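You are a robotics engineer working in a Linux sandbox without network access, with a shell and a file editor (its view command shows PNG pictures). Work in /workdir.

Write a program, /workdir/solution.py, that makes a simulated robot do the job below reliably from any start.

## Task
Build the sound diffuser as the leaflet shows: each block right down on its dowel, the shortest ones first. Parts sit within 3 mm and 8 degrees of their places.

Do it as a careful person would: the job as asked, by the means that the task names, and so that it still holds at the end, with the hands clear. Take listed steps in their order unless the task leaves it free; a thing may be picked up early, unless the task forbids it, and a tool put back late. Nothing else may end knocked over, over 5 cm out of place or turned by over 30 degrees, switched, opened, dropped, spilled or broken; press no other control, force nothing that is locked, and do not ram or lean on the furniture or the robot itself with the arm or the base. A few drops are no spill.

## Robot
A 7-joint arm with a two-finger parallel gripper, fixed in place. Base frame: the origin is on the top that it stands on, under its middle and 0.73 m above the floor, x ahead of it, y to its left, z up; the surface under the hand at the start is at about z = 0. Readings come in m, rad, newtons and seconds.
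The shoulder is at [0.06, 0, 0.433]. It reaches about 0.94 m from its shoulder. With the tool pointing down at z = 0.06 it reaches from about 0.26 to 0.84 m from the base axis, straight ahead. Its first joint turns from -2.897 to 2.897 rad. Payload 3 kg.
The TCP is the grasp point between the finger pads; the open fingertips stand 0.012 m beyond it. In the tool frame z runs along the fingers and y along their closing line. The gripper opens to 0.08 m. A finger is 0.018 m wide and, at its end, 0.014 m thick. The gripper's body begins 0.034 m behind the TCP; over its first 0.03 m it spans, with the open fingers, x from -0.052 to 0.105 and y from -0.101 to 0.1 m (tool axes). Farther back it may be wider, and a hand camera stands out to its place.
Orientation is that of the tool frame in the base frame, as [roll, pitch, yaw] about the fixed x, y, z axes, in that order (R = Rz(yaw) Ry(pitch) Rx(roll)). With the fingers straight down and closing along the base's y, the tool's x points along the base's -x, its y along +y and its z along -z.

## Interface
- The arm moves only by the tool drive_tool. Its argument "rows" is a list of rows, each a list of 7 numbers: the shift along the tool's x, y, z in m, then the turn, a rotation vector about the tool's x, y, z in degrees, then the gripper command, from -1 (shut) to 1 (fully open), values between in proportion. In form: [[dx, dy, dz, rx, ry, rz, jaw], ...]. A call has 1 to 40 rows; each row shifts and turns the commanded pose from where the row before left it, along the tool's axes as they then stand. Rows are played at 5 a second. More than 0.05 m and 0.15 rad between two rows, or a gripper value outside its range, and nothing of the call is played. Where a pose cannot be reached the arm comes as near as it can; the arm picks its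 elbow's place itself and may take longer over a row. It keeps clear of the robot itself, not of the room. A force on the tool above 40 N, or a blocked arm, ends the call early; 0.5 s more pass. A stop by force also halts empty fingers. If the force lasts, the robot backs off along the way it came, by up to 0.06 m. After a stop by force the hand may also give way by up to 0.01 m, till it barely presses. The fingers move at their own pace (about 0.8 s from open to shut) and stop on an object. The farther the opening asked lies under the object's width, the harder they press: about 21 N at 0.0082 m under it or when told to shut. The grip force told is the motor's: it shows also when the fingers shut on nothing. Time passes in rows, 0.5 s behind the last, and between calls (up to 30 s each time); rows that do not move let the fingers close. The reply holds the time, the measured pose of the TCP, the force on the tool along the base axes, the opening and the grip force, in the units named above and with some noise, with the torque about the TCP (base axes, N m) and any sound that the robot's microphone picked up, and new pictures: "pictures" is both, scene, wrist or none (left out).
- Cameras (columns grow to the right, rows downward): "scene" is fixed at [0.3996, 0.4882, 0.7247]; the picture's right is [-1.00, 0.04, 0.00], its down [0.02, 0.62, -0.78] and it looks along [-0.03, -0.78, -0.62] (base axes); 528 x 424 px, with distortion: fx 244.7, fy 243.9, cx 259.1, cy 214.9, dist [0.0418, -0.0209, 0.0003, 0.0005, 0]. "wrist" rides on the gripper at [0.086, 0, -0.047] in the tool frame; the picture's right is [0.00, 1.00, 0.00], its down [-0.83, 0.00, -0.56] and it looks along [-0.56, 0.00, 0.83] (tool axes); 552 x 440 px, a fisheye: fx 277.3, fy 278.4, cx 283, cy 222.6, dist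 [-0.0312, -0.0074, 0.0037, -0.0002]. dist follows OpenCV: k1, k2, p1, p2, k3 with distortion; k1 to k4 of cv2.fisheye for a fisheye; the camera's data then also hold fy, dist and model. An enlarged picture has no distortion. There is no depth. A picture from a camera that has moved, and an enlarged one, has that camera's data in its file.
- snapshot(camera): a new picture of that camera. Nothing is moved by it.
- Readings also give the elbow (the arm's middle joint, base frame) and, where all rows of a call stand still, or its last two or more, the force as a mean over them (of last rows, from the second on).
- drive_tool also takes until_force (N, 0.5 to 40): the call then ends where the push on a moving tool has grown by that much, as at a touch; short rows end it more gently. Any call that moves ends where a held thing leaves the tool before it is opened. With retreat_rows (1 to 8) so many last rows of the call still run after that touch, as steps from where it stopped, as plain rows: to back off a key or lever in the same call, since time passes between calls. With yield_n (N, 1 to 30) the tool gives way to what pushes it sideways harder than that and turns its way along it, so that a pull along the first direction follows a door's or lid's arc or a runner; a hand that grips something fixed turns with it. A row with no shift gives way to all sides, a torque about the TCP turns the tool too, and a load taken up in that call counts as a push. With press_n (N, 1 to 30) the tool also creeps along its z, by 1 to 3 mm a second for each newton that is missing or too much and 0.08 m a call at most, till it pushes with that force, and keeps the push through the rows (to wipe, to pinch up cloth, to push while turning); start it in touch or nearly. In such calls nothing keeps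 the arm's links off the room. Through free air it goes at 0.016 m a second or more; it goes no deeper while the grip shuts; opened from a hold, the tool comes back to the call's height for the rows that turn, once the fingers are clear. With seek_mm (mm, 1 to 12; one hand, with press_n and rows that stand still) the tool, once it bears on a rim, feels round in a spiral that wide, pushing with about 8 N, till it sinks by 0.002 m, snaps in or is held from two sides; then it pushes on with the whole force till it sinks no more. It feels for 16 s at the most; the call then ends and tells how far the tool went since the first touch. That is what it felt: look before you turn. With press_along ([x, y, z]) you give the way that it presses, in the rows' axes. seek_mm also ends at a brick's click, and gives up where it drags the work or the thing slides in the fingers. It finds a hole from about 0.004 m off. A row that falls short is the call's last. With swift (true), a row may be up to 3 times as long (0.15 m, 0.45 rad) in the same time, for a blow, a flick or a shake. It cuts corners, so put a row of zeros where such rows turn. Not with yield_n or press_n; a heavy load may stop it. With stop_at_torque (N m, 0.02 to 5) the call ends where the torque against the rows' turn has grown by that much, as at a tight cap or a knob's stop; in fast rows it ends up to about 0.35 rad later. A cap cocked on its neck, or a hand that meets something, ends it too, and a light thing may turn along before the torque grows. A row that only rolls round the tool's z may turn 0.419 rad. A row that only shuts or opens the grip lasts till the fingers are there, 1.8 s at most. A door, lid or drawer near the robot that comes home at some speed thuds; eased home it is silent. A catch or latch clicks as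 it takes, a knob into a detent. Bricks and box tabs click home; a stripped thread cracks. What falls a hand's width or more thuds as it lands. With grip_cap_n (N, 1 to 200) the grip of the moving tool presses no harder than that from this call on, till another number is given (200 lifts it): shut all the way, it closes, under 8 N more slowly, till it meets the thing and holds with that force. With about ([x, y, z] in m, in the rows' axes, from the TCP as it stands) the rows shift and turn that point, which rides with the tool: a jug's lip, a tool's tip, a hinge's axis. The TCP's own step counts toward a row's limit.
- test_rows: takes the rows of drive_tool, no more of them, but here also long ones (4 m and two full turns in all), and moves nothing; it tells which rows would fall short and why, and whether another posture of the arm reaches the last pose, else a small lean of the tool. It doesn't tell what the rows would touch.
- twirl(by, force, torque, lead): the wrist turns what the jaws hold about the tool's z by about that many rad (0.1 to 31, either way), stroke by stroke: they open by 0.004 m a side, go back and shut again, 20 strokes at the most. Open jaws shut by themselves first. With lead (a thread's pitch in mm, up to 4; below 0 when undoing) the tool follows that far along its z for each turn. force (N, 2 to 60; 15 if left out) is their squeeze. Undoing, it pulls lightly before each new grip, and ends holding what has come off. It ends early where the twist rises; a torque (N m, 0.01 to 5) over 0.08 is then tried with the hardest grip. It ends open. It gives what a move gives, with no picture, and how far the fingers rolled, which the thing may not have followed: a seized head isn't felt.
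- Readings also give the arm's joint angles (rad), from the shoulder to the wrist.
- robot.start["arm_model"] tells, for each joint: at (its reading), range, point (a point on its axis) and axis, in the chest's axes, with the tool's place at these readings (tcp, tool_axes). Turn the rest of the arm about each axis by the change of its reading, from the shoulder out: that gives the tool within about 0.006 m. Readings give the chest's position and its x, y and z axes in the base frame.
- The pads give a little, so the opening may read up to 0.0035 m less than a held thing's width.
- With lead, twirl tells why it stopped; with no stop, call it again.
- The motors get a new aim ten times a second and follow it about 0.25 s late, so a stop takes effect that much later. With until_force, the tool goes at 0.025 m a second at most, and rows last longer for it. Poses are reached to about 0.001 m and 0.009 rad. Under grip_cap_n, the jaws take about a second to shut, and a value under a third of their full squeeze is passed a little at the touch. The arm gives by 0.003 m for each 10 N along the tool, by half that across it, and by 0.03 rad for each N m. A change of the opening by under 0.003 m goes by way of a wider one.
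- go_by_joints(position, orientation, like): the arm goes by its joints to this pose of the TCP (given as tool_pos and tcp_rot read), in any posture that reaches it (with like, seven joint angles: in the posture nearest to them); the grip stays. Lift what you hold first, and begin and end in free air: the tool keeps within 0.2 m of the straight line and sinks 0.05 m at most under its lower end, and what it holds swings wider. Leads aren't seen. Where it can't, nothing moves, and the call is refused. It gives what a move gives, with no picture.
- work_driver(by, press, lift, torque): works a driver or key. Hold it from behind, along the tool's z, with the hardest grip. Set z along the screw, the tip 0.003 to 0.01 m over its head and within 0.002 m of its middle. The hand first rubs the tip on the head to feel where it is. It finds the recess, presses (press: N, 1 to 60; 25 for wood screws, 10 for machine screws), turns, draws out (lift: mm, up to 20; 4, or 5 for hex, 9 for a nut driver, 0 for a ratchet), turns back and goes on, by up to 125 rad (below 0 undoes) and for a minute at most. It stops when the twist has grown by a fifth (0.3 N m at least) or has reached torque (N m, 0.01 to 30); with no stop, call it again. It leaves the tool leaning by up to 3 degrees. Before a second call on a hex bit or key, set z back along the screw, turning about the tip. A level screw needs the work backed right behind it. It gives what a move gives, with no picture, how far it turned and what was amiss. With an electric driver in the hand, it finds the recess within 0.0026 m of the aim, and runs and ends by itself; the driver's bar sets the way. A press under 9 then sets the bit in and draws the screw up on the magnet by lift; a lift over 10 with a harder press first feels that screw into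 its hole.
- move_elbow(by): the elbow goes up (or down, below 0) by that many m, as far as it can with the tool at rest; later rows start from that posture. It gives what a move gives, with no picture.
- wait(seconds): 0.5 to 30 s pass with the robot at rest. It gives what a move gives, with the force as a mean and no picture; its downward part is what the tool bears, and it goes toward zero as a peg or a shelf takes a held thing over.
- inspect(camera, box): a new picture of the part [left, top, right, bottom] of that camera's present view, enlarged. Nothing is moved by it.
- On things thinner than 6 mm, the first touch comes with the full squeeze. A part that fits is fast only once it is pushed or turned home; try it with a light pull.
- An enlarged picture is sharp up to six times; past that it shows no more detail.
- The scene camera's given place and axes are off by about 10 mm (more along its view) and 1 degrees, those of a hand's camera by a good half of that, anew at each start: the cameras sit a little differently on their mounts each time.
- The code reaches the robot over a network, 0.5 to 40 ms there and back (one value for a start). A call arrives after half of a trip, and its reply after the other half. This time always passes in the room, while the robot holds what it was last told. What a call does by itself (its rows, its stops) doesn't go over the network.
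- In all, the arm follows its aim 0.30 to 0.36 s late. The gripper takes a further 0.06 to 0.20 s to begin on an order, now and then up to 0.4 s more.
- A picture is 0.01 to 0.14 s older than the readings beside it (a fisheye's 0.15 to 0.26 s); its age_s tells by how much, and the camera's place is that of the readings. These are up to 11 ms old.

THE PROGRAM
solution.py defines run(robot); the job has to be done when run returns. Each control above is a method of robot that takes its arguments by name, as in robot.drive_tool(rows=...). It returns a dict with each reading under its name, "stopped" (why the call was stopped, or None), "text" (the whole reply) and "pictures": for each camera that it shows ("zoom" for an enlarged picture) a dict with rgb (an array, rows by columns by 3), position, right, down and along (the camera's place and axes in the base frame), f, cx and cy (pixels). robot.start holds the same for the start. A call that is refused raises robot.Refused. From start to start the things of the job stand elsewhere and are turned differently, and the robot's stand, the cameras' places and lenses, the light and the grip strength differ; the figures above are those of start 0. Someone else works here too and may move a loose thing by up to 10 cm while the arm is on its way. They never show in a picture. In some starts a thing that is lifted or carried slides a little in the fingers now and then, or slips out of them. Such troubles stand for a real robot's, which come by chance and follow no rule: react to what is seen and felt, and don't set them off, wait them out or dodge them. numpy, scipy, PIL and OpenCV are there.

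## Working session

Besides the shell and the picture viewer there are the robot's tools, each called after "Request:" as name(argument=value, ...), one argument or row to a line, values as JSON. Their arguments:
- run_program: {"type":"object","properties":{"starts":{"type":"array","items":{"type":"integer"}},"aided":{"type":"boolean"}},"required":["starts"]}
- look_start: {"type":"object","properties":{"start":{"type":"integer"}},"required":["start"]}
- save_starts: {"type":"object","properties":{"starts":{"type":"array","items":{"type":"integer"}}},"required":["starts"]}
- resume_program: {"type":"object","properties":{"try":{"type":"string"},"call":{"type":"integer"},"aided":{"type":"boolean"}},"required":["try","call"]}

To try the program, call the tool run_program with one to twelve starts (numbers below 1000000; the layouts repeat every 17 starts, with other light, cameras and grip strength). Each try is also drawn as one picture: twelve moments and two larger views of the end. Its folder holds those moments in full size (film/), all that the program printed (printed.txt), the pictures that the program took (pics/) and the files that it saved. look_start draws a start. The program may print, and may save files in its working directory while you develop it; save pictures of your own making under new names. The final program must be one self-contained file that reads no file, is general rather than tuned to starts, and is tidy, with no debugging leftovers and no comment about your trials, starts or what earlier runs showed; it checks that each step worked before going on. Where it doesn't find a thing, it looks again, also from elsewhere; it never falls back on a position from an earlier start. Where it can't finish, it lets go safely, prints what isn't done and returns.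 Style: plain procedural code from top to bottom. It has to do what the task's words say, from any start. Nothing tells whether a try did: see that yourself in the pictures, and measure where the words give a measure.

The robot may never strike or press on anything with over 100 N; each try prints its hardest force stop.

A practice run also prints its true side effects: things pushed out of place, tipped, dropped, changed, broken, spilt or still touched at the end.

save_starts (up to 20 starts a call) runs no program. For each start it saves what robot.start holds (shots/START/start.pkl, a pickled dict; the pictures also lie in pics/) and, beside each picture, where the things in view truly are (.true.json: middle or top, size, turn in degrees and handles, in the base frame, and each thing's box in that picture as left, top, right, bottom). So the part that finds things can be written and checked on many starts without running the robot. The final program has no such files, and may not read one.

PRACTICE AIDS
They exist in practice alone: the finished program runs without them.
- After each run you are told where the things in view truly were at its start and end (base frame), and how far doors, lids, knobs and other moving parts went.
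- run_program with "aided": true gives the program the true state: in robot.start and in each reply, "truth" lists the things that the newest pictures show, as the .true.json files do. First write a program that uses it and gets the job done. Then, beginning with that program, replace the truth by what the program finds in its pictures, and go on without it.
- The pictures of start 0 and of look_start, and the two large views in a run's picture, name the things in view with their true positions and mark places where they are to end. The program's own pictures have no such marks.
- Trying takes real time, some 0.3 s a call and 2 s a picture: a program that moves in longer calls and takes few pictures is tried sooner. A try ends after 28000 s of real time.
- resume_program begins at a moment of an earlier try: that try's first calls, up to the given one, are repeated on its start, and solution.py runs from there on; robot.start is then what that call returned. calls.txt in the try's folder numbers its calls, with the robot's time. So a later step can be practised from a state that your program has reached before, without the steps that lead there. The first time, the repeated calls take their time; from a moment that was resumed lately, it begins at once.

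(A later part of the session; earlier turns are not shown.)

```bash
cd /workdir && ls && wc -l src/*.py && cat mk.sh && cat ed1.py && cat src/p1.py
```

```text
cal0.pkl
col.npy
colours.txt
dev.py
ds.py
e.py
ed1.py
f1.npy
f2.npy
fit0.pkl
fit1.pkl
head.py
head2.py
head3.py
kin.py
lay.py
lib.py
match.pkl
mk.sh
mont.py
o1.txt
o2.txt
pics
px.npy
px.pkl
runs
setcol.py
shots
solution.py
src
start0
t1.py
t10.py
t11.py
t12.py
t13.py
t14.py
t15.py
t16.py
t17.py
t18.py
t19.py
t2.py
t20.py
t21.py
t22.py
t23.py
t24.py
t25.py
t26.py
t27.py
t28.py
t29.py
t3.py
t30.py
t31.py
t32.py
t33.py
t4.py
t5.py
t6.py
t7.py
t8.py
t9.py
tsurvey.py
v
   62 src/devtail.py
  141 src/p1.py
  191 src/p2.py
  387 src/p3.py
  245 src/p4.py
  262 src/p5.py
  603 src/p6.py
 1891 total
cd /workdir; cat src/p1.py src/p2.py src/p3.py src/p4.py src/p5.py src/p6.py > solution.py; [ "$1" = final ] || cat src/devtail.py >> solution.py; python -c "import ast;ast.parse(open('solution.py').read())"; wc -l solution.py
import re
def sub(f,a,b,n=1):
    s=open(f).read()
    assert s.count(a)>=1,(f,a)
    assert n==0 or s.count(a)==n,(f,a,s.count(a))
    open(f,'w').write(s.replace(a,b))
def cut(f,name,new):
    s=open(f).read()
    m=re.search(r'^def %s\(.*?(?=\n\n\n|\Z)'%name,s,re.S|re.M)
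    assert m,name
    open(f,'w').write(s[:m.start()]+new.strip('\n')+('\n' if m.end()==len(s) else '')+s[m.end():])
"""Builds the sound diffuser: reads the leaflet, then sets each block on its dowel, shortest first."""
from functools import lru_cache

import cv2
import numpy as np
from scipy.sparse import csr_matrix
from scipy.sparse.csgraph import dijkstra
from scipy.spatial.distance import cdist
from scipy.spatial.transform import Rotation

# The kit, in metres.
HEIGHT = {"cream": 0.030, "teal": 0.055, "orange": 0.080, "brown": 0.105}
SIDE = 0.038
BEVEL = 0.00025
PITCH = 0.040
PLATE_SIDE = 0.168
PLATE_THICK = 0.018
DOWEL_HEIGHT = 0.015
DOWEL_WIDTH = 0.008
DOT_RADIUS = 0.0135
BOARD = np.array([0.800, 0.205, 0.009])
STOP_TOP = 0.021
MAP_SIDE = 0.105
MAP_HEIGHT = 0.062
LEAFLET_LEAN = 0.273

# How many steps may go by without one more block being set.
PATIENCE = 14

X, Y, Z = np.eye(3)
S = {}


class Trouble(Exception):
    """A step did not work out as planned."""


class Refusal(Trouble):
    """The robot would not make a move."""


# ---------------------------------------------------------------- geometry

def turn(vector):
    return Rotation.from_rotvec(vector).as_matrix()


def turn_between(start, end):
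    """Rotation vector, in base axes, that takes one orientation to the other."""
    return Rotation.from_matrix(end @ np.swapaxes(start, -1, -2)).as_rotvec()


def unit(vector):
    return vector / (np.linalg.norm(vector, axis=-1, keepdims=True) + 1e-12)


def box(low, high):
    """A box as five rows: its middle, its three axes and its half sizes."""
    low, high = np.array(low, float), np.array(high, float)
    return np.vstack([(low + high) / 2, np.eye(3), np.abs(high - low) / 2])


def placed(boxes, p, R):
    """Boxes given in a body's frame, at one pose or at a stack of poses of that body."""
    boxes = np.asarray(boxes)
    rows = boxes[:, :4] @ np.swapaxes(R, -1, -2)[..., None, :, :]
    rows[..., 0, :] += np.asarray(p)[..., None, :]
    return np.concatenate([rows, np.broadcast_to(boxes[:, 4:], rows[..., :1, :].shape)], -2)


def grown(boxes, by):
    boxes = np.array(boxes)
    boxes[..., 4, :] += by
    return boxes


def hand_boxes(width):
    """Fingers, body, cable box, camera and last link, in the tool frame."""
    half = width / 2
    parts = [box([-0.009, s * half, -0.010], [0.009, s * (half + 0.015), 0.012]) for s in (1, -1)]
    parts += [box([-0.011, s * half, -0.036], [0.011, s * (half + 0.027), -0.010]) for s in (1, -1)]
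    return np.array(parts + [
        box([-0.024, -0.102, -0.075], [0.024, 0.102, -0.034]),
        box([-0.032, -0.102, -0.125], [0.032, 0.102, -0.060]),
        box([-0.053, -0.018, -0.090], [-0.024, 0.018, -0.047]),
        box([0.072, -0.020, -0.092], [0.110, 0.020, -0.046]),
        box([0.024, -0.020, -0.102], [0.085, 0.020, -0.068]),
        box([-0.050, -0.050, -0.275], [0.050, 0.050, -0.100])])


CAMERA_IN_HAND = np.array([0.086, 0, -0.047])

# The robot's own stand, foot and column.
STAND = np.array([
    box([-0.215, -0.130, 0.070], [0.145, 0.130, 0.100]),
    box([-0.100, -0.095, 0.100], [0.135, 0.095, 0.240]),
    box([-0.010, -0.070, 0.240], [0.130, 0.070, 0.500])])


def body_boxes(kind):
    """A block about its middle, hole towards -z; the plate about the middle of its top."""
    if kind == "plate":
        half = PLATE_SIDE / 2
        return box([-half, -half, -PLATE_THICK], [half, half, 0])[None]
    if kind == "leaflet":
        return box([-0.335, -0.067, -0.003], [0.089, 0.245, 0])[None]
    half = np.array([SIDE, SIDE, HEIGHT[kind]]) / 2
    return box(-half, half)[None]


def solid(thing):
    return placed(body_boxes(thing["kind"]), thing["p"], thing["R"])


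def apart_from(thing):
    return [other for other in S["things"] if other is not thing]


def is_known(thing):
    return len(apart_from(thing)) < len(S["things"])


def loose_blocks():
    return [thing for thing in S["things"] if thing["kind"] in HEIGHT and "cell" not in thing]


def cell_place(cell):
    """Middle of a cell in the frame of the plate, with rows and columns as on the leaflet."""
    return np.array([cell[1] - 1.5, 1.5 - cell[0], 0]) * PITCH


def crosses(eye, points, boxes):
    """Whether the line of sight to each point passes through one of the boxes."""
    if len(boxes) == 0:
        return np.zeros(points.shape[:-1], bool)
    axes, half = boxes[:, 1:4], boxes[:, 4]
    start = np.einsum("bij,bj->bi", axes, eye - boxes[:, 0])
    way = np.einsum("bij,...j->...bi", axes, points - eye) + 1e-12
    first, second = (-half - start) / way, (half - start) / way
    enter, leave = np.minimum(first, second).max(-1), np.maximum(first, second).min(-1)
    return ((enter < leave) & (leave > 0) & (enter < 1)).any(-1)
```

```bash
cd /workdir && cat src/p2.py && cat src/devtail.py
```

```text
# ---------------------------------------------------------------- the hand camera

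def tool_pose(reading=None):
    reading = reading or S["reading"]
    return np.array(reading["tool_pos"]), Rotation.from_euler("xyz", reading["tcp_rot"]).as_matrix()


def learn_camera(start):
    """Where the camera is said to sit in the tool frame."""
    picture, (p, R) = start["pictures"]["wrist"], tool_pose(start)
    axes = Rotation.from_matrix([picture["right"], picture["down"], picture["along"]]).as_matrix()
    S["camera"] = (np.array(picture["position"]) - p) @ R, axes @ R


def make_view(picture, reading):
    rgb, (p, R) = np.asarray(picture["rgb"], np.float32), tool_pose(reading)
    return {"rgb": rgb, "light": (rgb / 255) ** 2.2, "smooth": cv2.GaussianBlur(rgb, (0, 0), 0.7),
            "place": p + R @ S["camera"][0], "axes": S["camera"][1] @ R.T, "dist": picture["dist"],
            "focal": np.array([picture["f"], picture["fy"]]), "middle": np.array([picture["cx"], picture["cy"]]),
            "hand": placed(hand_boxes(reading["gripper_width"])[:5], p, R)}


def camera_pose(view):
    """The camera's place and axes, corrected for how it really sits on its mount."""
    return view["place"] + S["mount"][:3] @ view["axes"], turn(-S["mount"][3:]) @ view["axes"]


def project(view, points):
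    eye, axes = camera_pose(view)
    local = (points - eye) @ axes.T
    radius = np.hypot(local[..., 0], local[..., 1]) + 1e-12
    angle = np.arctan2(radius, local[..., 2])
    bent = angle * np.polyval([*view["dist"][::-1], 1], np.minimum(angle, 1.5) ** 2)
    return local[..., :2] * (bent / radius)[..., None] * view["focal"] + view["middle"]


def in_picture(view, pixels):
    size = np.array(view["rgb"].shape[1::-1])
    return ((pixels > 6) & (pixels < size - 7)).all(-1) & (np.linalg.norm(pixels / size - 0.5, axis=-1) < 0.56)


def sample(image, pixels):
    """Values of an image between its pixels; pixels has two leading axes."""
    return cv2.remap(image, pixels.astype(np.float32), None, cv2.INTER_LINEAR, borderMode=cv2.BORDER_REPLICATE)


def shades(view, things, skip=None):
    """Everything that can hide a point in this view."""
    others = [grown(solid(thing), 0.0012) for thing in things if thing is not skip]
    hand = grown(view["hand"], -0.001 if skip and "in hand" in skip else 0.003)
    return np.concatenate([hand, grown(STAND[:2], 0.004), *others])


# ---------------------------------------------------------------- fitting things to their edges

def outline(thing, eye):
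    """A thing's edge points in base axes, about its origin; for the plate also the sides of its free dowels."""
    edges = edge_points(thing["kind"], S.get("dot")) @ thing["R"].T
    if thing["kind"] != "plate":
        return edges
    up, sides = thing["R"][:, 2], []
    for cell in np.ndindex(4, 4):
        if cell != S["dot"] and cell not in S["built"]:
            foot = thing["R"] @ cell_place(cell)
            aside = unit(np.cross(up, eye - thing["p"] - foot)) * DOWEL_WIDTH / 2
            sides += [[foot + sign * aside + up * height, up, up, up] for sign in (1, -1) for height in (0.004, 0.008)]
    return np.concatenate([edges, np.reshape(sides, (-1, 4, 3))])


@lru_cache
def edge_points(kind, dot):
    """Points on a thing's edges: place, direction, and the normals of the two faces that meet there."""
    middle, half = body_boxes(kind)[0, [0, 4]]
    rows = []
    if kind == "leaflet":
        middle, half = np.zeros(3), np.array([MAP_SIDE, MAP_SIDE, 0]) / 2
    if kind in HEIGHT:
        half = half - BEVEL
    for along in range(3):
        first, second = np.eye(3)[[(along + 1) % 3, (along + 2) % 3]]
        count = int(half[along] / 0.003)
        for a, b in ((1, 1), (1, -1), (-1, 1), (-1, -1)):
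            for step in (np.arange(count) - (count - 1) / 2) * 0.0055:
                point = middle + half * (a * first + b * second) + step * np.eye(3)[along]
                rows.append([point, np.eye(3)[along], a * first, b * second])
    if kind == "plate":
        for angle in np.linspace(0, 2 * np.pi, 32, endpoint=False):
            out = turn(Z * angle)
            rows.append([cell_place(dot) + DOT_RADIUS * out[:, 0], out[:, 1], Z, Z])
    return np.array(rows)


def match_edges(view, thing, things, reach):
    """For each edge point in sight: its place, the pixels it moves per metre, its miss in pixels, a weight.

    With a long reach only a block's silhouette counts, where its colour ends."""
    eye, _ = camera_pose(view)
    edges = outline(thing, eye)
    points = edges[:, 0] + thing["p"]
    facing = np.einsum("nij,nj->ni", edges[:, 2:], unit(eye - points))
    pixels = project(view, points)
    by_colour = reach >= 8 and thing["kind"] in HEIGHT
    keep = (facing.max(1) > 0.12) & in_picture(view, pixels) & (facing.min(1) < (0.05 if by_colour else 2))
    if keep.sum() >= 4:
        keep[keep] = ~crosses(eye, points[keep], shades(view, things, thing))
    if keep.sum() < 4:
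        return np.zeros((0, 8))
    points, pixels, edges, facing = points[keep], pixels[keep], edges[keep], facing[keep]
    slopes = (project(view, points[:, None] + np.eye(3) * 1e-5) - pixels[:, None]) / 1e-5
    along = unit(np.einsum("ni,nij->nj", edges[:, 1], slopes))
    across = along[:, ::-1] * [1, -1]
    across *= np.sign(((pixels - project(view, thing["p"])) * across).sum(1, keepdims=True))
    pace = 1.0 if by_colour else 0.5
    steps = np.arange(-reach - 3 * pace, reach + 3.1 * pace, pace)
    line = pixels[:, None] + steps[:, None] * across[:, None]
    image = colour_shares(view)[thing["kind"]] if by_colour else view["light"]
    profile = sum(sample(image, line + side * along[:, None]) for side in (-1.5, -0.5, 0.5, 1.5)) / 4
    if by_colour:
        change, level = (profile[:, :-3] - profile[:, 3:]).clip(0), 2.0
    else:
        change = np.linalg.norm(profile[:, 3:] - profile[:, :-3], axis=-1)
        level = 0.012 + (profile[:, 3:] + profile[:, :-3]).mean(-1)[:, 1:-1]
    steps = (steps[3:] + steps[:-3])[1:-1] / 2
    before, here, after = change[:, :-2], change[:, 1:-1], change[:, 2:]
    merit = here / level * (here >= before) * (here > after) * np.exp(-0.7 * (steps / reach) ** 2)
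    best = np.arange(len(points)), merit.argmax(1)
    bend = np.minimum(before[best] + after[best] - 2 * here[best], -1e-6)
    miss = steps[best[1]] + pace * np.clip(0.5 * (before[best] - after[best]) / bend, -0.5, 0.5)
    weight = np.clip(merit[best] / 0.25, 0, 1) ** 2 * (0.3 + 0.7 * (np.abs(facing).min(1) > 0.12))
    return np.column_stack([points, np.einsum("nij,nj->ni", slopes, across), miss, weight])


def match_dot(view, plate, things, reach):
    """Like match_edges, for the middle of the plate's white dot, which is found from far off."""
    middle = plate["p"] + plate["R"] @ cell_place(S["dot"])
    steps = np.arange(-45, 46) * 0.001
    points = middle + np.dstack([*np.meshgrid(steps, steps), np.zeros((91, 91))])
    pixels = project(view, points)
    rim = points[30:61:5, 30:61:5]
    if not in_picture(view, pixels[45, 45]) or crosses(camera_pose(view)[0], rim, shades(view, things, plate)).any():
        return np.zeros((0, 8))
    disc = np.hypot(*np.meshgrid(steps[25:66], steps[25:66])) < DOT_RADIUS
    likeness = cv2.matchTemplate(sample(view["rgb"], pixels).min(-1), np.float32(disc), cv2.TM_CCOEFF_NORMED)
    _, best, _, (column, row) = cv2.minMaxLoc(likeness)
    here = project(view, middle)
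    slopes = (project(view, middle + np.eye(3) * 1e-5) - here).T / 1e-5
    return np.column_stack([[middle] * 2, slopes, pixels[row + 20, column + 20] - here, [3.0 * (best > 0.75)] * 2])


# The ways in which a thing may be shifted and turned by a fit, each scaled by how far it is likely to be off.
FREE = np.diag([0.01, 0.01, 0.01, 0.3, 0.3, 0.3])
FLAT = FREE[[0, 1, 5]]


def fit(views, movers, things, reaches=(4, 3, 2, 2), ways=FLAT, calibrate=False, match=match_edges):
    """Shifts the movers, and with calibrate also the camera on its mount, till edges and pictures agree."""
    starts = 6 + len(ways) * np.arange(len(movers) + 1)
    spread = np.array([0.005] * 3 + [0.01] * 3)
    for reach in reaches:
        slopes, misses, weights, owners = [], [], [], []
        for view in views:
            eye, axes = camera_pose(view)
            for index, thing in enumerate(movers):
                found = match(view, thing, things, reach)
                points, slope = found[:, :3], found[:, 3:6]
                rows = np.zeros((len(found), starts[-1]))
                twist = np.hstack([slope, np.cross(points - thing["p"], slope)])
                rows[:, starts[index]:starts[index + 1]] = twist @ ways.T
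                if calibrate:
                    rows[:, :6] = -np.hstack([slope @ axes.T, np.cross(points - eye, slope) @ axes.T]) * spread
                slopes.append(rows)
                misses.append(found[:, 6])
                weights.append(found[:, 7])
                owners.append(np.full(len(found), index))
        slopes, misses, weights, owners = (np.concatenate(part) for part in (slopes, misses, weights, owners))
        change, pull = np.zeros(starts[-1]), np.zeros(starts[-1])
        pull[:6] = -S["mount"] / spread * calibrate
        for scale in np.geomspace(reach, max(reach / 5, 0.4), 6):
            trust = weights / (1 + ((misses - slopes @ change) / scale) ** 2) ** 2
            normal = slopes.T @ (slopes * trust[:, None]) + np.eye(starts[-1])
            change = np.linalg.solve(normal, slopes.T @ (trust * misses) + pull)
        S["mount"] = S["mount"] + change[:6] * spread
        for index, thing in enumerate(movers):
            twist = change[starts[index]:starts[index + 1]] @ ways
            thing["p"], thing["R"] = thing["p"] + twist[:3], turn(twist[3:]) @ thing["R"]
            mine = owners == index
            close = np.abs(misses - slopes @ change)[mine] < 0.8
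            thing["seen"] = int(mine.sum())
            thing["agrees"] = float((close * np.sqrt(weights[mine])).sum() / max(mine.sum(), 1))


# ---- development logging
import pickle as _pk, time as _tm, copy as _cp, traceback as _tb
np.set_printoptions(precision=2,suppress=True,linewidth=220)
_L=[]; _last={}
def _yaw(R): return np.degrees(np.arctan2(R[1,0],R[0,0]))
def _err(t):
    name='plate' if t['kind']=='plate' else t['kind']
    c=[x for x in _last.get('truth') or [] if name in x['name']]
    if not c: return ''
    x=min(c,key=lambda x:np.linalg.norm(np.array(x['centre'])-t['p']))
    d=(t['p']-np.array(x['centre']))*1000
    return 'err %s yaw %.1f tilt %s/%.1f'%(np.round(d,1),(_yaw(t['R'])-x.get('yaw',0)+45)%90-45,x.get('tilt'),np.degrees(np.arccos(min(1,abs(t['R'][2,2])))))
class _Robot:
    def __init__(s,r): s.r=r; s.start=r.start; s.Refused=r.Refused; s.n=0; s.pic=0
    def __getattr__(s,name):
        def f(**k):
            s.n+=1
            try: o=getattr(s.r,name)(**k)
            except s.r.Refused as e: print('#%d REFUSED'%s.n,name,e); raise
            if name=='snapshot':
                _last['truth']=o.get('truth'); s.pic+=1
                _L.append(dict(n=s.n,pic={k:(cv2.imencode('.png',v)[1] if k=='rgb' else v) for k,v in o['pictures']['wrist'].items()},reading={k:v for k,v in S['reading'].items() if k!='pictures'},truth=o.get('truth'),S=_cp.deepcopy({k:v for k,v in S.items() if k not in('robot','reading')})))
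            else:
                ex=[(k,o[k]) for k in o if k not in ('stopped','text','t','tool_pos','tcp_rot','force','mean force','ft_torque','gripper_width','finger_force','joint angles','elbow',"joints allow a turn about the tool's z of",'chest position','chest axes','pictures','truth','stops so far','taken')]
                if o['stopped'] or ex: print('  #%d %s z=%.4f w=%.4f F=%s: %s %s'%(s.n,name,o['tool_pos'][2],o['gripper_width'],o['force'],(o['stopped'] or '').replace('the force on the tool changed by as much as was asked; the commanded pose now lies on the row\'s line, as far along as the tool got','touch')[:150],[e for e in ex if not e[0].startswith('stopped')] or ''))
                if name=='go_by_joints':
                    dq=np.abs(np.array(o['joint angles'])-k['like']).max()
                    if dq>0.15: print('  #%d posture off by %.2f'%(s.n,dq),np.array(k['like']),np.array(o['joint angles']))
            return o
        return f
def _wrap(name,before=None,after=None):
    g=globals()[name]
    def f(*a,**k):
        if before: before(*a,**k)
        r=g(*a,**k)
        if after: after(r,*a,**k)
        return r
    globals()[name]=f
def _t(): return '#%d t=%.0f'%(S['robot'].n,S['reading']['t'])
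def _pick(pl):
    p,R=tool_for(pl['in hand'],pl['block']['p'],pl['block']['R'])
    print(_t(),'PICK',pl['block']['kind'],np.round(pl['block']['p'],3).tolist(),'head %.0f lean %.0f w %.0f/%.0f rise %.2f cost %.1f'%(np.degrees(np.arctan2(R[0,1],-R[1,1])),np.degrees(np.arcsin(R[2,0])),pl['width']*1e3,pl['opening']*1e3,pl['rise'],pl['cost']),np.round(pl['q'],1))
_wrap('pick',_pick,lambda r,pl:print('  in hand',pl['block']['in hand'][0]*1000,'w %.4f'%S['reading']['gripper_width']))
_wrap('forget',lambda b:print('  forget',b['kind'],b['p'].round(3).tolist()))
_wrap('find_hole',None,lambda r,v,b:print('  hole',{k:np.round(np.float64(x),2).tolist() for k,x in r.items()},'up %.2f'%b['R'][2,2]))
_wrap('take_stock',lambda v:_last.update(old=[id(t) for t in S['things']]),lambda r,v:print(_t(),'STOCK',len(S['things'])-2,[(t['kind'],t['p'].round(3).tolist(),'up %.2f agrees %.2f'%(t['R'][2,2],t['agrees']),_err(t)) for t in S['things'] if id(t) not in _last['old']]))
_wrap('take_hold',lambda t,w:print('  before grip',_err(t),'agrees %.2f'%t.get('agrees',0)))
_wrap('fit_held',None,lambda r,*a:print('  held',S['held']['in hand'][0]*1000,'agrees %.2f'%S['held']['agrees'],_err(S['held'])))
_wrap('fit_plate',None,lambda r,*a:print('  plate',S['plate']['p'][:2]*1000,'%.2f agrees %.2f of %d'%(_yaw(S['plate']['R']),S['plate']['agrees'],S['plate']['seen']),_err(S['plate'])))
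_wrap('seat',lambda c:print(_t(),'SEAT',c))
_wrap('set_down',lambda *a:print(_t(),'SET DOWN',np.round(a[0][0][0],3).tolist()))
_wrap('let_go',lambda *a:print('  let go',_t(),'bottom %.1f'%(1000*(S['held']['p'][2]-HEIGHT.get(S['held']['kind'],2*PLATE_THICK)/2))))
_wrap('first_survey',None,lambda r:print(_t(),'SURVEY',len(S['things'])-2,'blocks; mount',S['mount'][:3]*1000,np.degrees(S['mount'][3:]),'min agrees %.2f'%min(t['agrees'] for t in S['things'])))
_wrap('calibrate_at_plate',None,lambda r:print(_t(),'mount',S['mount'][:3]*1000,np.degrees(S['mount'][3:])))
_wrap('route',None,lambda r,*a,**k:(r is None or len(r)>3) and print('  route',r and len(r)))
_run=run
def run(robot):
    try: _run(_Robot(robot))
    except Exception: print(_tb.format_exc()[-900:])
    finally: _pk.dump(_L,open('log.pkl','wb')); print('\n'*45+'END',_t(),'built',len(S['built']),'cpu %.0f'%_tm.process_time())
```

```bash
cd /workdir && cut -c1-200 src/p3.py
```

```text
# ---------------------------------------------------------------- finding things

# Colours as warmth, tint and brightness against the grey of the robot's stand: mean and spread, lit and shaded.
COLOUR_AXES = np.array([[0.45, 0.44, -0.89], [0.89, -1.34, 0.45], [0.33, 0.33, 0.33]], np.float32)
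COLOURS = {
    "cream": [(0.18, -0.026, 1.12, 0.045, 0.010, 0.17), (0.33, -0.013, 0.24, 0.055, 0.011, 0.26),
              (0.46, -0.036, -0.35, 0.084, 0.033, 0.21)],
    "teal": [(-0.18, -0.499, 0.11, 0.097, 0.095, 0.54), (0.04, -0.425, -0.77, 0.187, 0.078, 0.33)],
    "orange": [(0.99, 0.101, 0.41, 0.098, 0.068, 0.36), (1.27, 0.134, -0.50, 0.127, 0.067, 0.41),
               (0.61, 0.165, 0.79, 0.132, 0.031, 0.20), (0.89, 0.217, -0.42, 0.126, 0.043, 0.27)],
    "brown": [(0.33, 0.160, -0.25, 0.077, 0.024, 0.28), (0.52, 0.164, -1.01, 0.136, 0.049, 0.24),
              (0.11, 0.103, 0.31, 0.050, 0.020, 0.25)],
    "dark": [(0.09, 0.028, -0.65, 0.074, 0.020, 0.22), (0.26, 0.035, -1.31, 0.111, 0.037, 0.24),
             (0.04, 0.007, -0.32, 0.032, 0.018, 0.21)],
    "pale": [(0.05, -0.042, 0.80, 0.028, 0.024, 0.21), (0.16, -0.003, -0.03, 0.035, 0.014, 0.23),
             (0.29, -0.006, -0.59, 0.058, 0.020, 0.21)],
    "wood": [(0.50, 0.063, 0.34, 0.075, 0.023, 0.40), (0.76, 0.060, -0.52, 0.084, 0.029, 0.29)]}
STEP = 0.002
CORNER = np.array([-0.45, -0.75])
GRID = CORNER + STEP * np.dstack(np.meshgrid(np.arange(650), np.arange(750)))


def tones(rgb):
    return np.log(rgb + 6) @ COLOUR_AXES.T


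def measure_grey(views):
    """Takes the colour of the robot's own stand as the reference for the light and the camera."""
    x, y = np.meshgrid(np.linspace(-0.03, 0.13, 12), [-0.12, -0.11, 0.11, 0.12])
    points = np.stack([x, y, np.full_like(x, 0.1)], -1)
    found = []
    for view in views:
        pixels = project(view, points)
        keep = in_picture(view, pixels) & ~crosses(camera_pose(view)[0], points, STAND[1:])
        found.append(tones(sample(view["rgb"], pixels))[keep])
    S["grey"] = np.median(np.concatenate(found), 0)


def colour_shares(view):
    """For each colour, a picture of how likely each pixel shows it."""
    if "shares" not in view:
        tone = cv2.split(tones(view["smooth"]) - S["grey"])
        shares = {name: 0 for name in COLOURS}
        for name, rows in COLOURS.items():
            for row in rows:
                distance = sum(cv2.pow((tone[i] - row[i]) / row[3 + i], 2) for i in range(3))
                shares[name] += cv2.pow(6 / (6 + distance), 5)
        total = sum(shares.values()) + 0.002
        view["shares"] = {name: share / total for name, share in shares.items()}
    return view["shares"]


def hidden_pixels(view, boxes, above):
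    """The pixels that are covered by what those boxes have above a given height."""
    mask = np.zeros(view["rgb"].shape[:2], np.float32)
    eye, axes = camera_pose(view)
    lattice = np.stack(np.meshgrid(*[np.linspace(-1, 1, 5)] * 3), -1).reshape(-1, 3)
    for part in boxes:
        points = part[0] + (lattice * part[4]) @ part[1:4]
        if points[:, 2].max() > above + 0.006:
            points[:, 2] = np.maximum(points[:, 2], above)
            points = points[unit(points - eye) @ axes[2] > 0.1]
            if len(points):
                cv2.fillConvexPoly(mask, cv2.convexHull(np.int32(np.round(project(view, points)))), 1)
    return mask


def plan_view(views, z, names, things=()):
    """The level plane at height z, seen from above: colour shares, and edges as strength and doubled angle."""
    total = np.full(GRID.shape[:2], 0.15, np.float32)
    maps = {name: np.zeros(total.shape, np.complex64 if name == "edge" else np.float32) for name in names}
    points = np.insert(GRID[2::5, 2::5], 2, z, -1)
    for view in views:
        pixels = project(view, points)
        weight = in_picture(view, pixels) * np.clip(unit(camera_pose(view)[0] - points)[..., 2] * 2.5 - 1.1, 0, 1)
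        if not weight.any():
            continue
        left, top, wide, high = cv2.boundingRect(np.uint8(weight > 0))
        pixels, weight = (cv2.resize(np.float32(part[top:top + high, left:left + wide]), None, fx=5, fy=5)
                          for part in (pixels, weight))
        window = np.s_[5 * top:5 * (top + high), 5 * left:5 * (left + wide)]
        weight *= 1 - sample(hidden_pixels(view, shades(view, things), z), pixels)
        total[window] += weight
        for name in names:
            if name == "edge":
                level = cv2.log(sample(view["smooth"], pixels) + 12)
                slope = cv2.Sobel(level, cv2.CV_32F, 1, 0) + 1j * cv2.Sobel(level, cv2.CV_32F, 0, 1)
                edge = sum(slope[..., channel] ** 2 for channel in range(3))
                maps[name][window] += weight * edge / (np.abs(edge) + 0.25)
            else:
                maps[name][window] += weight * sample(colour_shares(view)[name], pixels)
    return {name: values / total for name, values in maps.items()}


def read(values, spots, offsets, yaw=0.0):
    """Mean of a plan view over some turned offsets round each spot."""
    places = spots[:, None] + np.reshape(offsets, (-1, 2)) @ turn(Z * yaw)[:2, :2].T
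    index = np.clip(np.rint((places - CORNER) / STEP).astype(int), 0, np.array(values.shape[::-1]) - 1)
    return values[index[..., 1], index[..., 0]].mean(1)


def lattice(xs, ys):
    return np.dstack(np.meshgrid(xs, ys)).reshape(-1, 2)


def rim_strength(edges, spots, half, yaw):
    """How well the four sides of a rectangle round each spot lie on edges."""
    along = np.linspace(-0.8, 0.8, 7)
    sides = [sign * (read(edges, spots, lattice(*line) * half, yaw) * np.exp(-2j * yaw)).real
             for end in (-1, 1) for sign, line in ((1, ([end], along)), (-1, (along, [end])))]
    return np.sqrt(np.clip(sides, 0, 1) + 0.02).mean(0) ** 2


def peaks(spots, yaws, scores, count, apart):
    """The best spots that lie well apart, each with its best turn and its score."""
    best = scores.max(0, initial=0)
    found = []
    while len(found) < count and best.max(initial=0) > 0:
        index = best.argmax()
        found.append((spots[index], yaws[scores[:, index].argmax()], best[index]))
        best[np.linalg.norm(spots - spots[index], axis=1) < apart] = 0
    return found


def colour_match(views, thing, things):
    """Share of a block's visible surface that has its colour, and how many points of it were in sight."""
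    half = body_boxes(thing["kind"])[0, 4]
    face = lattice([-0.7, 0, 0.7], [-0.7, 0, 0.7])
    local = np.concatenate([np.insert(face, axis, end, 1) for axis in range(3) for end in (-1, 1)])
    points = thing["p"] + (local * half) @ thing["R"].T
    normals = np.trunc(local) @ thing["R"].T
    found = [np.zeros(0)]
    for view in views:
        eye, _ = camera_pose(view)
        pixels = project(view, points)
        keep = in_picture(view, pixels) & ((unit(eye - points) * normals).sum(1) > 0.3)
        keep &= ~crosses(eye, points, shades(view, things, thing))
        found.append(sample(colour_shares(view)[thing["kind"]], pixels[None])[0, keep])
    found = np.concatenate(found)
    return found.sum() / max(len(found), 1), len(found)


def read_map(views, leaflet):
    """The colour that the leaflet's map gives each cell, and the cell with the white dot."""
    patch = np.insert(lattice([-0.003, 0, 0.003], [-0.003, 0, 0.003]), 2, 0, 1)
    pattern, warmth = {}, {}
    for cell in np.ndindex(4, 4):
        points = leaflet["p"] + (cell_place(cell) * MAP_SIDE / 4.1 / PITCH + patch) @ leaflet["R"].T
        votes, warm = dict.fromkeys([*HEIGHT, "pale"], 0.0), []
        for view in views:
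            eye, pixels = camera_pose(view)[0], project(view, points)
            clear = in_picture(view, pixels).all() and not crosses(eye, points, shades(view, [])).any()
            if clear and unit(eye - points[0]) @ leaflet["R"][:, 2] > 0.4:
                warm.append(tones(sample(view["rgb"], pixels[None]))[..., 0].mean())
                for name in votes:
                    votes[name] += sample(colour_shares(view)[name], pixels[None]).mean()
        votes["cream"] += votes.pop("pale")
        pattern[cell] = max(votes, key=votes.get)
        if votes[pattern[cell]] <= 0.25 * len(warm):
            return None, None
        if pattern[cell] == "cream":
            warmth[cell] = np.median(warm)
    dot = min(warmth, key=warmth.get, default=None)
    return {cell: kind for cell, kind in pattern.items() if cell != dot}, dot


def find_leaflet(views):
    """The leaflet, by its square map of coloured cells on white paper."""
    lean = turn(X * (np.pi / 2 - LEAFLET_LEAN))
    steps = np.array([-1.5, -0.5, 0.5, 1.5]) * MAP_SIDE / 4
    maps = [plan_view(views, MAP_HEIGHT + step * lean[2, 1], ["teal", "orange", "brown", "pale"]) for step in steps]
    vivid = [plan["teal"] + plan["orange"] + plan["brown"] for plan in maps]
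    spots = GRID[::2, ::2][cv2.blur(vivid[1], (25, 25))[::2, ::2] > 0.15]
    yaws = np.radians(np.arange(0, 360, 5))
    scores = np.zeros((len(yaws), len(spots)))
    for index, yaw in enumerate(yaws):
        for back, plan, colour in zip(steps * lean[1, 1], maps, vivid):
            paper = np.minimum(*(read(plan["pale"], spots, [side, back], yaw) for side in (-0.066, 0.066)))
            scores[index] += read(colour, spots, lattice(steps, [back]), yaw) * (0.1 + paper)
    found = [{"kind": "leaflet", "p": np.r_[spot, MAP_HEIGHT], "R": turn(Z * yaw) @ lean}
             for spot, yaw, _ in peaks(spots, yaws, scores, 5, 0.015)]
    for leaflet in found:
        fit(views, [leaflet], [], (6, 5, 4, 3))
        pattern, dot = read_map(views, leaflet)
        if dot and set(pattern.values()) == set(HEIGHT):
            return leaflet, pattern, dot
    raise Trouble("the leaflet's map was not found")


def find_plate(views, level, built):
    """The plate at a given level: a dark square with dowels, a white dot and the blocks built on it so far.

    Returns it with the cell that holds the dot."""
    top = level + PLATE_THICK
    plan = plan_view(views, top, ["pale", "dark"])
    tips = plan_view(views, top + DOWEL_HEIGHT * 0.7, ["wood"])["wood"] + plan["pale"]
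    tips -= cv2.blur(tips, (20, 20))
    tops = {kind: plan_view(views, top + HEIGHT[kind], [kind])[kind] for kind in set(built.values())}
    corners = lattice([-0.014, 0.014], [-0.014, 0.014])
    around = lattice(*[np.linspace(-1, 1, 7)] * 2)
    around = around[np.abs(around).max(1) == 1] * (PLATE_SIDE / 2 + 0.007)
    spots = GRID[::2, ::2][cv2.blur(plan["dark"], (80, 80))[::2, ::2] > (0.05 if built else 0.35)]
    yaws = np.radians(np.arange(0, 360 if built else 90, 3))
    scores = np.zeros((len(yaws), len(spots)))
    for index, yaw in enumerate(yaws):
        scores[index] = -6 * read(plan["dark"], spots, around, yaw)
        for cell in np.ndindex(4, 4):
            place = cell_place(cell)[:2]
            if cell in built:
                scores[index] += 2 * read(tops[built[cell]], spots, place + corners, yaw)
            else:
                scores[index] += read(plan["dark"], spots, place + corners, yaw) + read(tips, spots, place, yaw)
    for spot, yaw, _ in peaks(spots, yaws, scores, 1, 0.1):
        disc = lattice([-0.006, 0.006], [-0.006, 0.006])
        white = {cell: read(plan["pale"], spot[None], cell_place(cell)[:2] + disc, yaw)[0] for cell in np.ndindex(4, 4)}
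        return {"kind": "plate", "p": np.r_[spot, top], "R": turn(Z * yaw)}, max(white, key=white.get)
    raise Trouble("the plate was not found")


def align_plate(plate, dot):
    """Turns the plate's frame by right angles till the dot, seen in the given cell, is in the leaflet's."""
    for quarter in range(4):
        spin = turn(Z * quarter * np.pi / 2)
        if np.allclose(spin @ cell_place(S["dot"]), cell_place(dot)):
            plate["R"] = plate["R"] @ spin
            return
    raise Trouble("the plate's dot is not where the leaflet has it")


def heading(R):
    return np.arctan2(R[1, 0], R[0, 0])


def find_jig(views, plate):
    """The board under the plate, which runs along one of the plate's sides: x along it, y away from the robot."""
    wood = plan_view(views, BOARD[2], ["wood"])["wood"]
    ends = lattice([-0.14, -0.12, 0.12, 0.14], [-0.06, 0, 0.06])
    yaw = max(heading(plate["R"]) + np.array([0, np.pi / 2]), key=lambda yaw: read(wood, plate["p"][None, :2], ends, yaw)[0])
    return np.r_[plate["p"][:2], 0], turn(Z * (yaw + np.pi * (turn(Z * yaw)[:, 1] @ plate["p"] < 0)))


def off_board(spots):
    """How far each spot is outside the board; below zero on it."""
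    p, R = S["jig"]
    return (np.abs((spots[..., :2] - p[:2]) @ R[:2, :2]) - BOARD[:2] / 2).max(-1)


def find_desk(views):
    """The desk's near and far corner in the jig's frame, from the first long edges round the board."""
    p, R = S["jig"]
    edges = cv2.blur((plan_view(views, 0, ["edge"], S["things"])["edge"] * np.exp(-2j * heading(R))).real, (3, 3))
    corners = np.zeros((2, 2))
    for end, axis in np.ndindex(2, 2):
        steps = (2 * end - 1) * (BOARD[axis] / 2 + np.arange(0.03, 0.4, STEP))
        line = np.insert(np.linspace(*[(-0.3, 0.1), (-0.55, 0.55)][axis], 60)[:, None], axis, 0, 1)
        strength = read((edges * (1 - 2 * axis)).clip(0), p[:2] + np.outer(steps, R[:2, axis]), line, heading(R))
        if strength.max() < 0.1:
            raise Trouble("the desk's edges were not found")
        corners[end, axis] = steps[np.argmax(strength > 0.6 * strength.max())]
    return corners


def block_guesses(views, kind, things):
    """Likely poses of standing blocks of one colour, from their top faces."""
    half, high, yaws = SIDE / 2, HEIGHT[kind], np.radians(np.arange(0, 90, 6))
    guesses = []
    for level in (BOARD[2], 0):
        plan = plan_view(views, level + high, [kind, "edge"], things)
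        spots = GRID[cv2.blur(plan[kind], (13, 13)) > 0.45]
        spots = spots[off_board(spots) < 0.005 if level else off_board(spots) > -0.005]
        inside = lattice([-0.7, 0, 0.7], [-0.7, 0, 0.7]) * half
        edges = cv2.blur(plan["edge"].real, (2, 2)) + 1j * cv2.blur(plan["edge"].imag, (2, 2))
        scores = np.array([read(plan[kind], spots, inside, yaw) * rim_strength(edges, spots, half, yaw) for yaw in yaws])
        for spot, yaw, score in peaks(spots, yaws, scores, 8, 0.012):
            guesses.append({"kind": kind, "p": np.r_[spot, level + high / 2], "R": turn(Z * yaw), "score": score})
    return sorted(guesses, key=lambda guess: -guess["score"])


def overlaps(block, things):
    world = np.concatenate([STAND, *(solid(thing) for thing in things if thing is not block)])
    return clearance(body_boxes(block["kind"]), block["p"][None], block["R"][None], world)[0] < -0.003


def is_block(views, guess, things):
    share, points = colour_match(views, guess, things)
    return guess["agrees"] > 0.4 and share > 0.6 and points >= 12 and not overlaps(guess, things)


def missing(kind):
    return list(S["pattern"].values()).count(kind) - sum(thing["kind"] == kind for thing in S["things"])


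def find_standing(views, kind):
    """Adds the standing blocks of one colour to the things."""
    things = S["things"]
    for guess in block_guesses(views, kind, things)[:12]:
        if missing(kind) and guess["score"] > 0.12 and not overlaps(guess, things):
            fit(views, [guess], things, (4, 3, 2))
            if is_block(views, guess, things):
                things.append(guess)


def suitable_pixels(view, kind, things):
    """How well each pixel suits a block of one colour that is not among the things; middling where they may hide it."""
    alike = np.concatenate([grown(solid(thing), 0.002) for thing in things if thing["kind"] in (kind, "leaflet")])
    share = np.minimum(colour_shares(view)[kind], 1 - 0.5 * hidden_pixels(view, alike, -1))
    standing = [thing for thing in things if thing["kind"] != "plate"]
    return np.maximum(share, 0.4 * hidden_pixels(view, shades(view, standing), -1))


def suitability(views, images, points):
    """For rows of points, how well they suit in all views together."""
    total = 0
    for view, image in zip(views, images):
        pixels = project(view, points)
        total = total + np.where(in_picture(view, pixels), sample(image, pixels), 0.4)
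    return (total / len(views) * (points[..., 2] > 0)).mean(-1)


def fit_silhouettes(views, images, kind, start):
    """The pose near a point in which a block keeps best within its colour in all views, by random search."""
    random = S["random"]
    rim = np.array([point for point in np.ndindex(3, 3, 3) if point.count(1) < 2]) - 1
    rim = rim * body_boxes(kind)[0, 4] * 0.93
    p, R = start + random.normal(0, 0.014, (4000, 3)), Rotation.from_quat(random.normal(0, 1, (4000, 4))).as_matrix()
    for scale in np.geomspace(1, 0.08, 12):
        best = np.argsort(-suitability(views, images, p[:, None] + rim @ R.swapaxes(1, 2)))[:60]
        found, best = (p[best[0]], R[best[0]]), np.repeat(best, 12)
        p = p[best] + random.normal(0, 0.008 * scale, (len(best), 3))
        R = turn(random.normal(0, 0.25 * scale, (len(best), 3))) @ R[best]
    return found


def levelled(thing, levels):
    """The thing laid exactly flat on one of some levels, if it nearly lies so."""
    half, rising = body_boxes(thing["kind"])[0, [0, 4]], np.abs(thing["R"][2]).argmax()
    up = thing["R"][:, rising] * np.sign(thing["R"][2, rising])
    for level in levels:
        z = level + half[1, rising] - half[0, rising]
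        if up[2] > np.cos(0.06) and abs(thing["p"][2] - z) < 0.003:
            return dict(thing, p=np.r_[thing["p"][:2], z], R=turn(np.cross(up, Z)) @ thing["R"])
    return None


def find_fallen(views, kind):
    """Adds blocks of one colour to the things, however they lie."""
    things = S["things"]
    images = [suitable_pixels(view, kind, things) for view in views]
    points = np.concatenate([np.insert(GRID[::6, ::6].reshape(-1, 2), 2, z, 1)[None] for z in np.arange(0.02, 0.2, 0.015)])
    soft = [cv2.blur(image, (15, 15)) for image in images]
    scores = np.concatenate([suitability(views, soft, level[:, None]) for level in points])
    for start, _, _ in peaks(points.reshape(-1, 3), [0], np.where(scores > 0.55, scores, 0)[None], 5, 0.04):
        if missing(kind) and point_gaps(start, np.concatenate([solid(thing) for thing in things])).min() > 0:
            p, R = fit_silhouettes(views, images, kind, start)
            guesses = [{"kind": kind, "p": p, "R": np.roll(R, shift, 1), "hole unseen": True} for shift in range(3)]
            for guess in guesses:
                fit(views, [guess], things, (10, 8, 5, 3, 2, 2), FREE)
            guess = max(guesses, key=lambda guess: guess["agrees"])
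            guess = levelled(guess, (0, BOARD[2], S["plate"]["p"][2])) or guess
            fit(views, [guess], things, (3, 2))
            if is_block(views, guess, things):
                things.append(guess)


def find_hole(views, block):
    """Turns a block's frame so that its hole is towards -z, if either of its ends is in sight."""
    ring = np.array([turn(Z * angle)[:, 0] for angle in np.arange(12) * np.pi / 6])
    local = np.array([ring * 0.0022, ring * 0.009])
    shade = {}
    for end in (-1, 1):
        points = block["p"] + (local + Z * end * HEIGHT[block["kind"]] / 2) @ block["R"].T
        for view in views:
            eye, pixels = camera_pose(view)[0], project(view, points)
            facing = end * block["R"][:, 2] @ unit(eye - points[0, 0])
            clear = in_picture(view, pixels).all() and not crosses(eye, points, shades(view, S["things"], block)).any()
            if clear and facing > 0.45:
                middle, face = np.percentile(sample(view["smooth"], pixels).mean(-1), 35, 1)
                shade.setdefault(end, []).append(middle / face)
    if shade:
        end = min(shade, key=lambda end: np.median(shade[end]))
        if np.median(shade[end]) > 0.82:
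            end = -max(shade, key=lambda end: np.median(shade[end]))
        block["R"] = block["R"] @ turn(X * np.pi * (end > 0))
        block.pop("hole unseen", None)
    return shade
```

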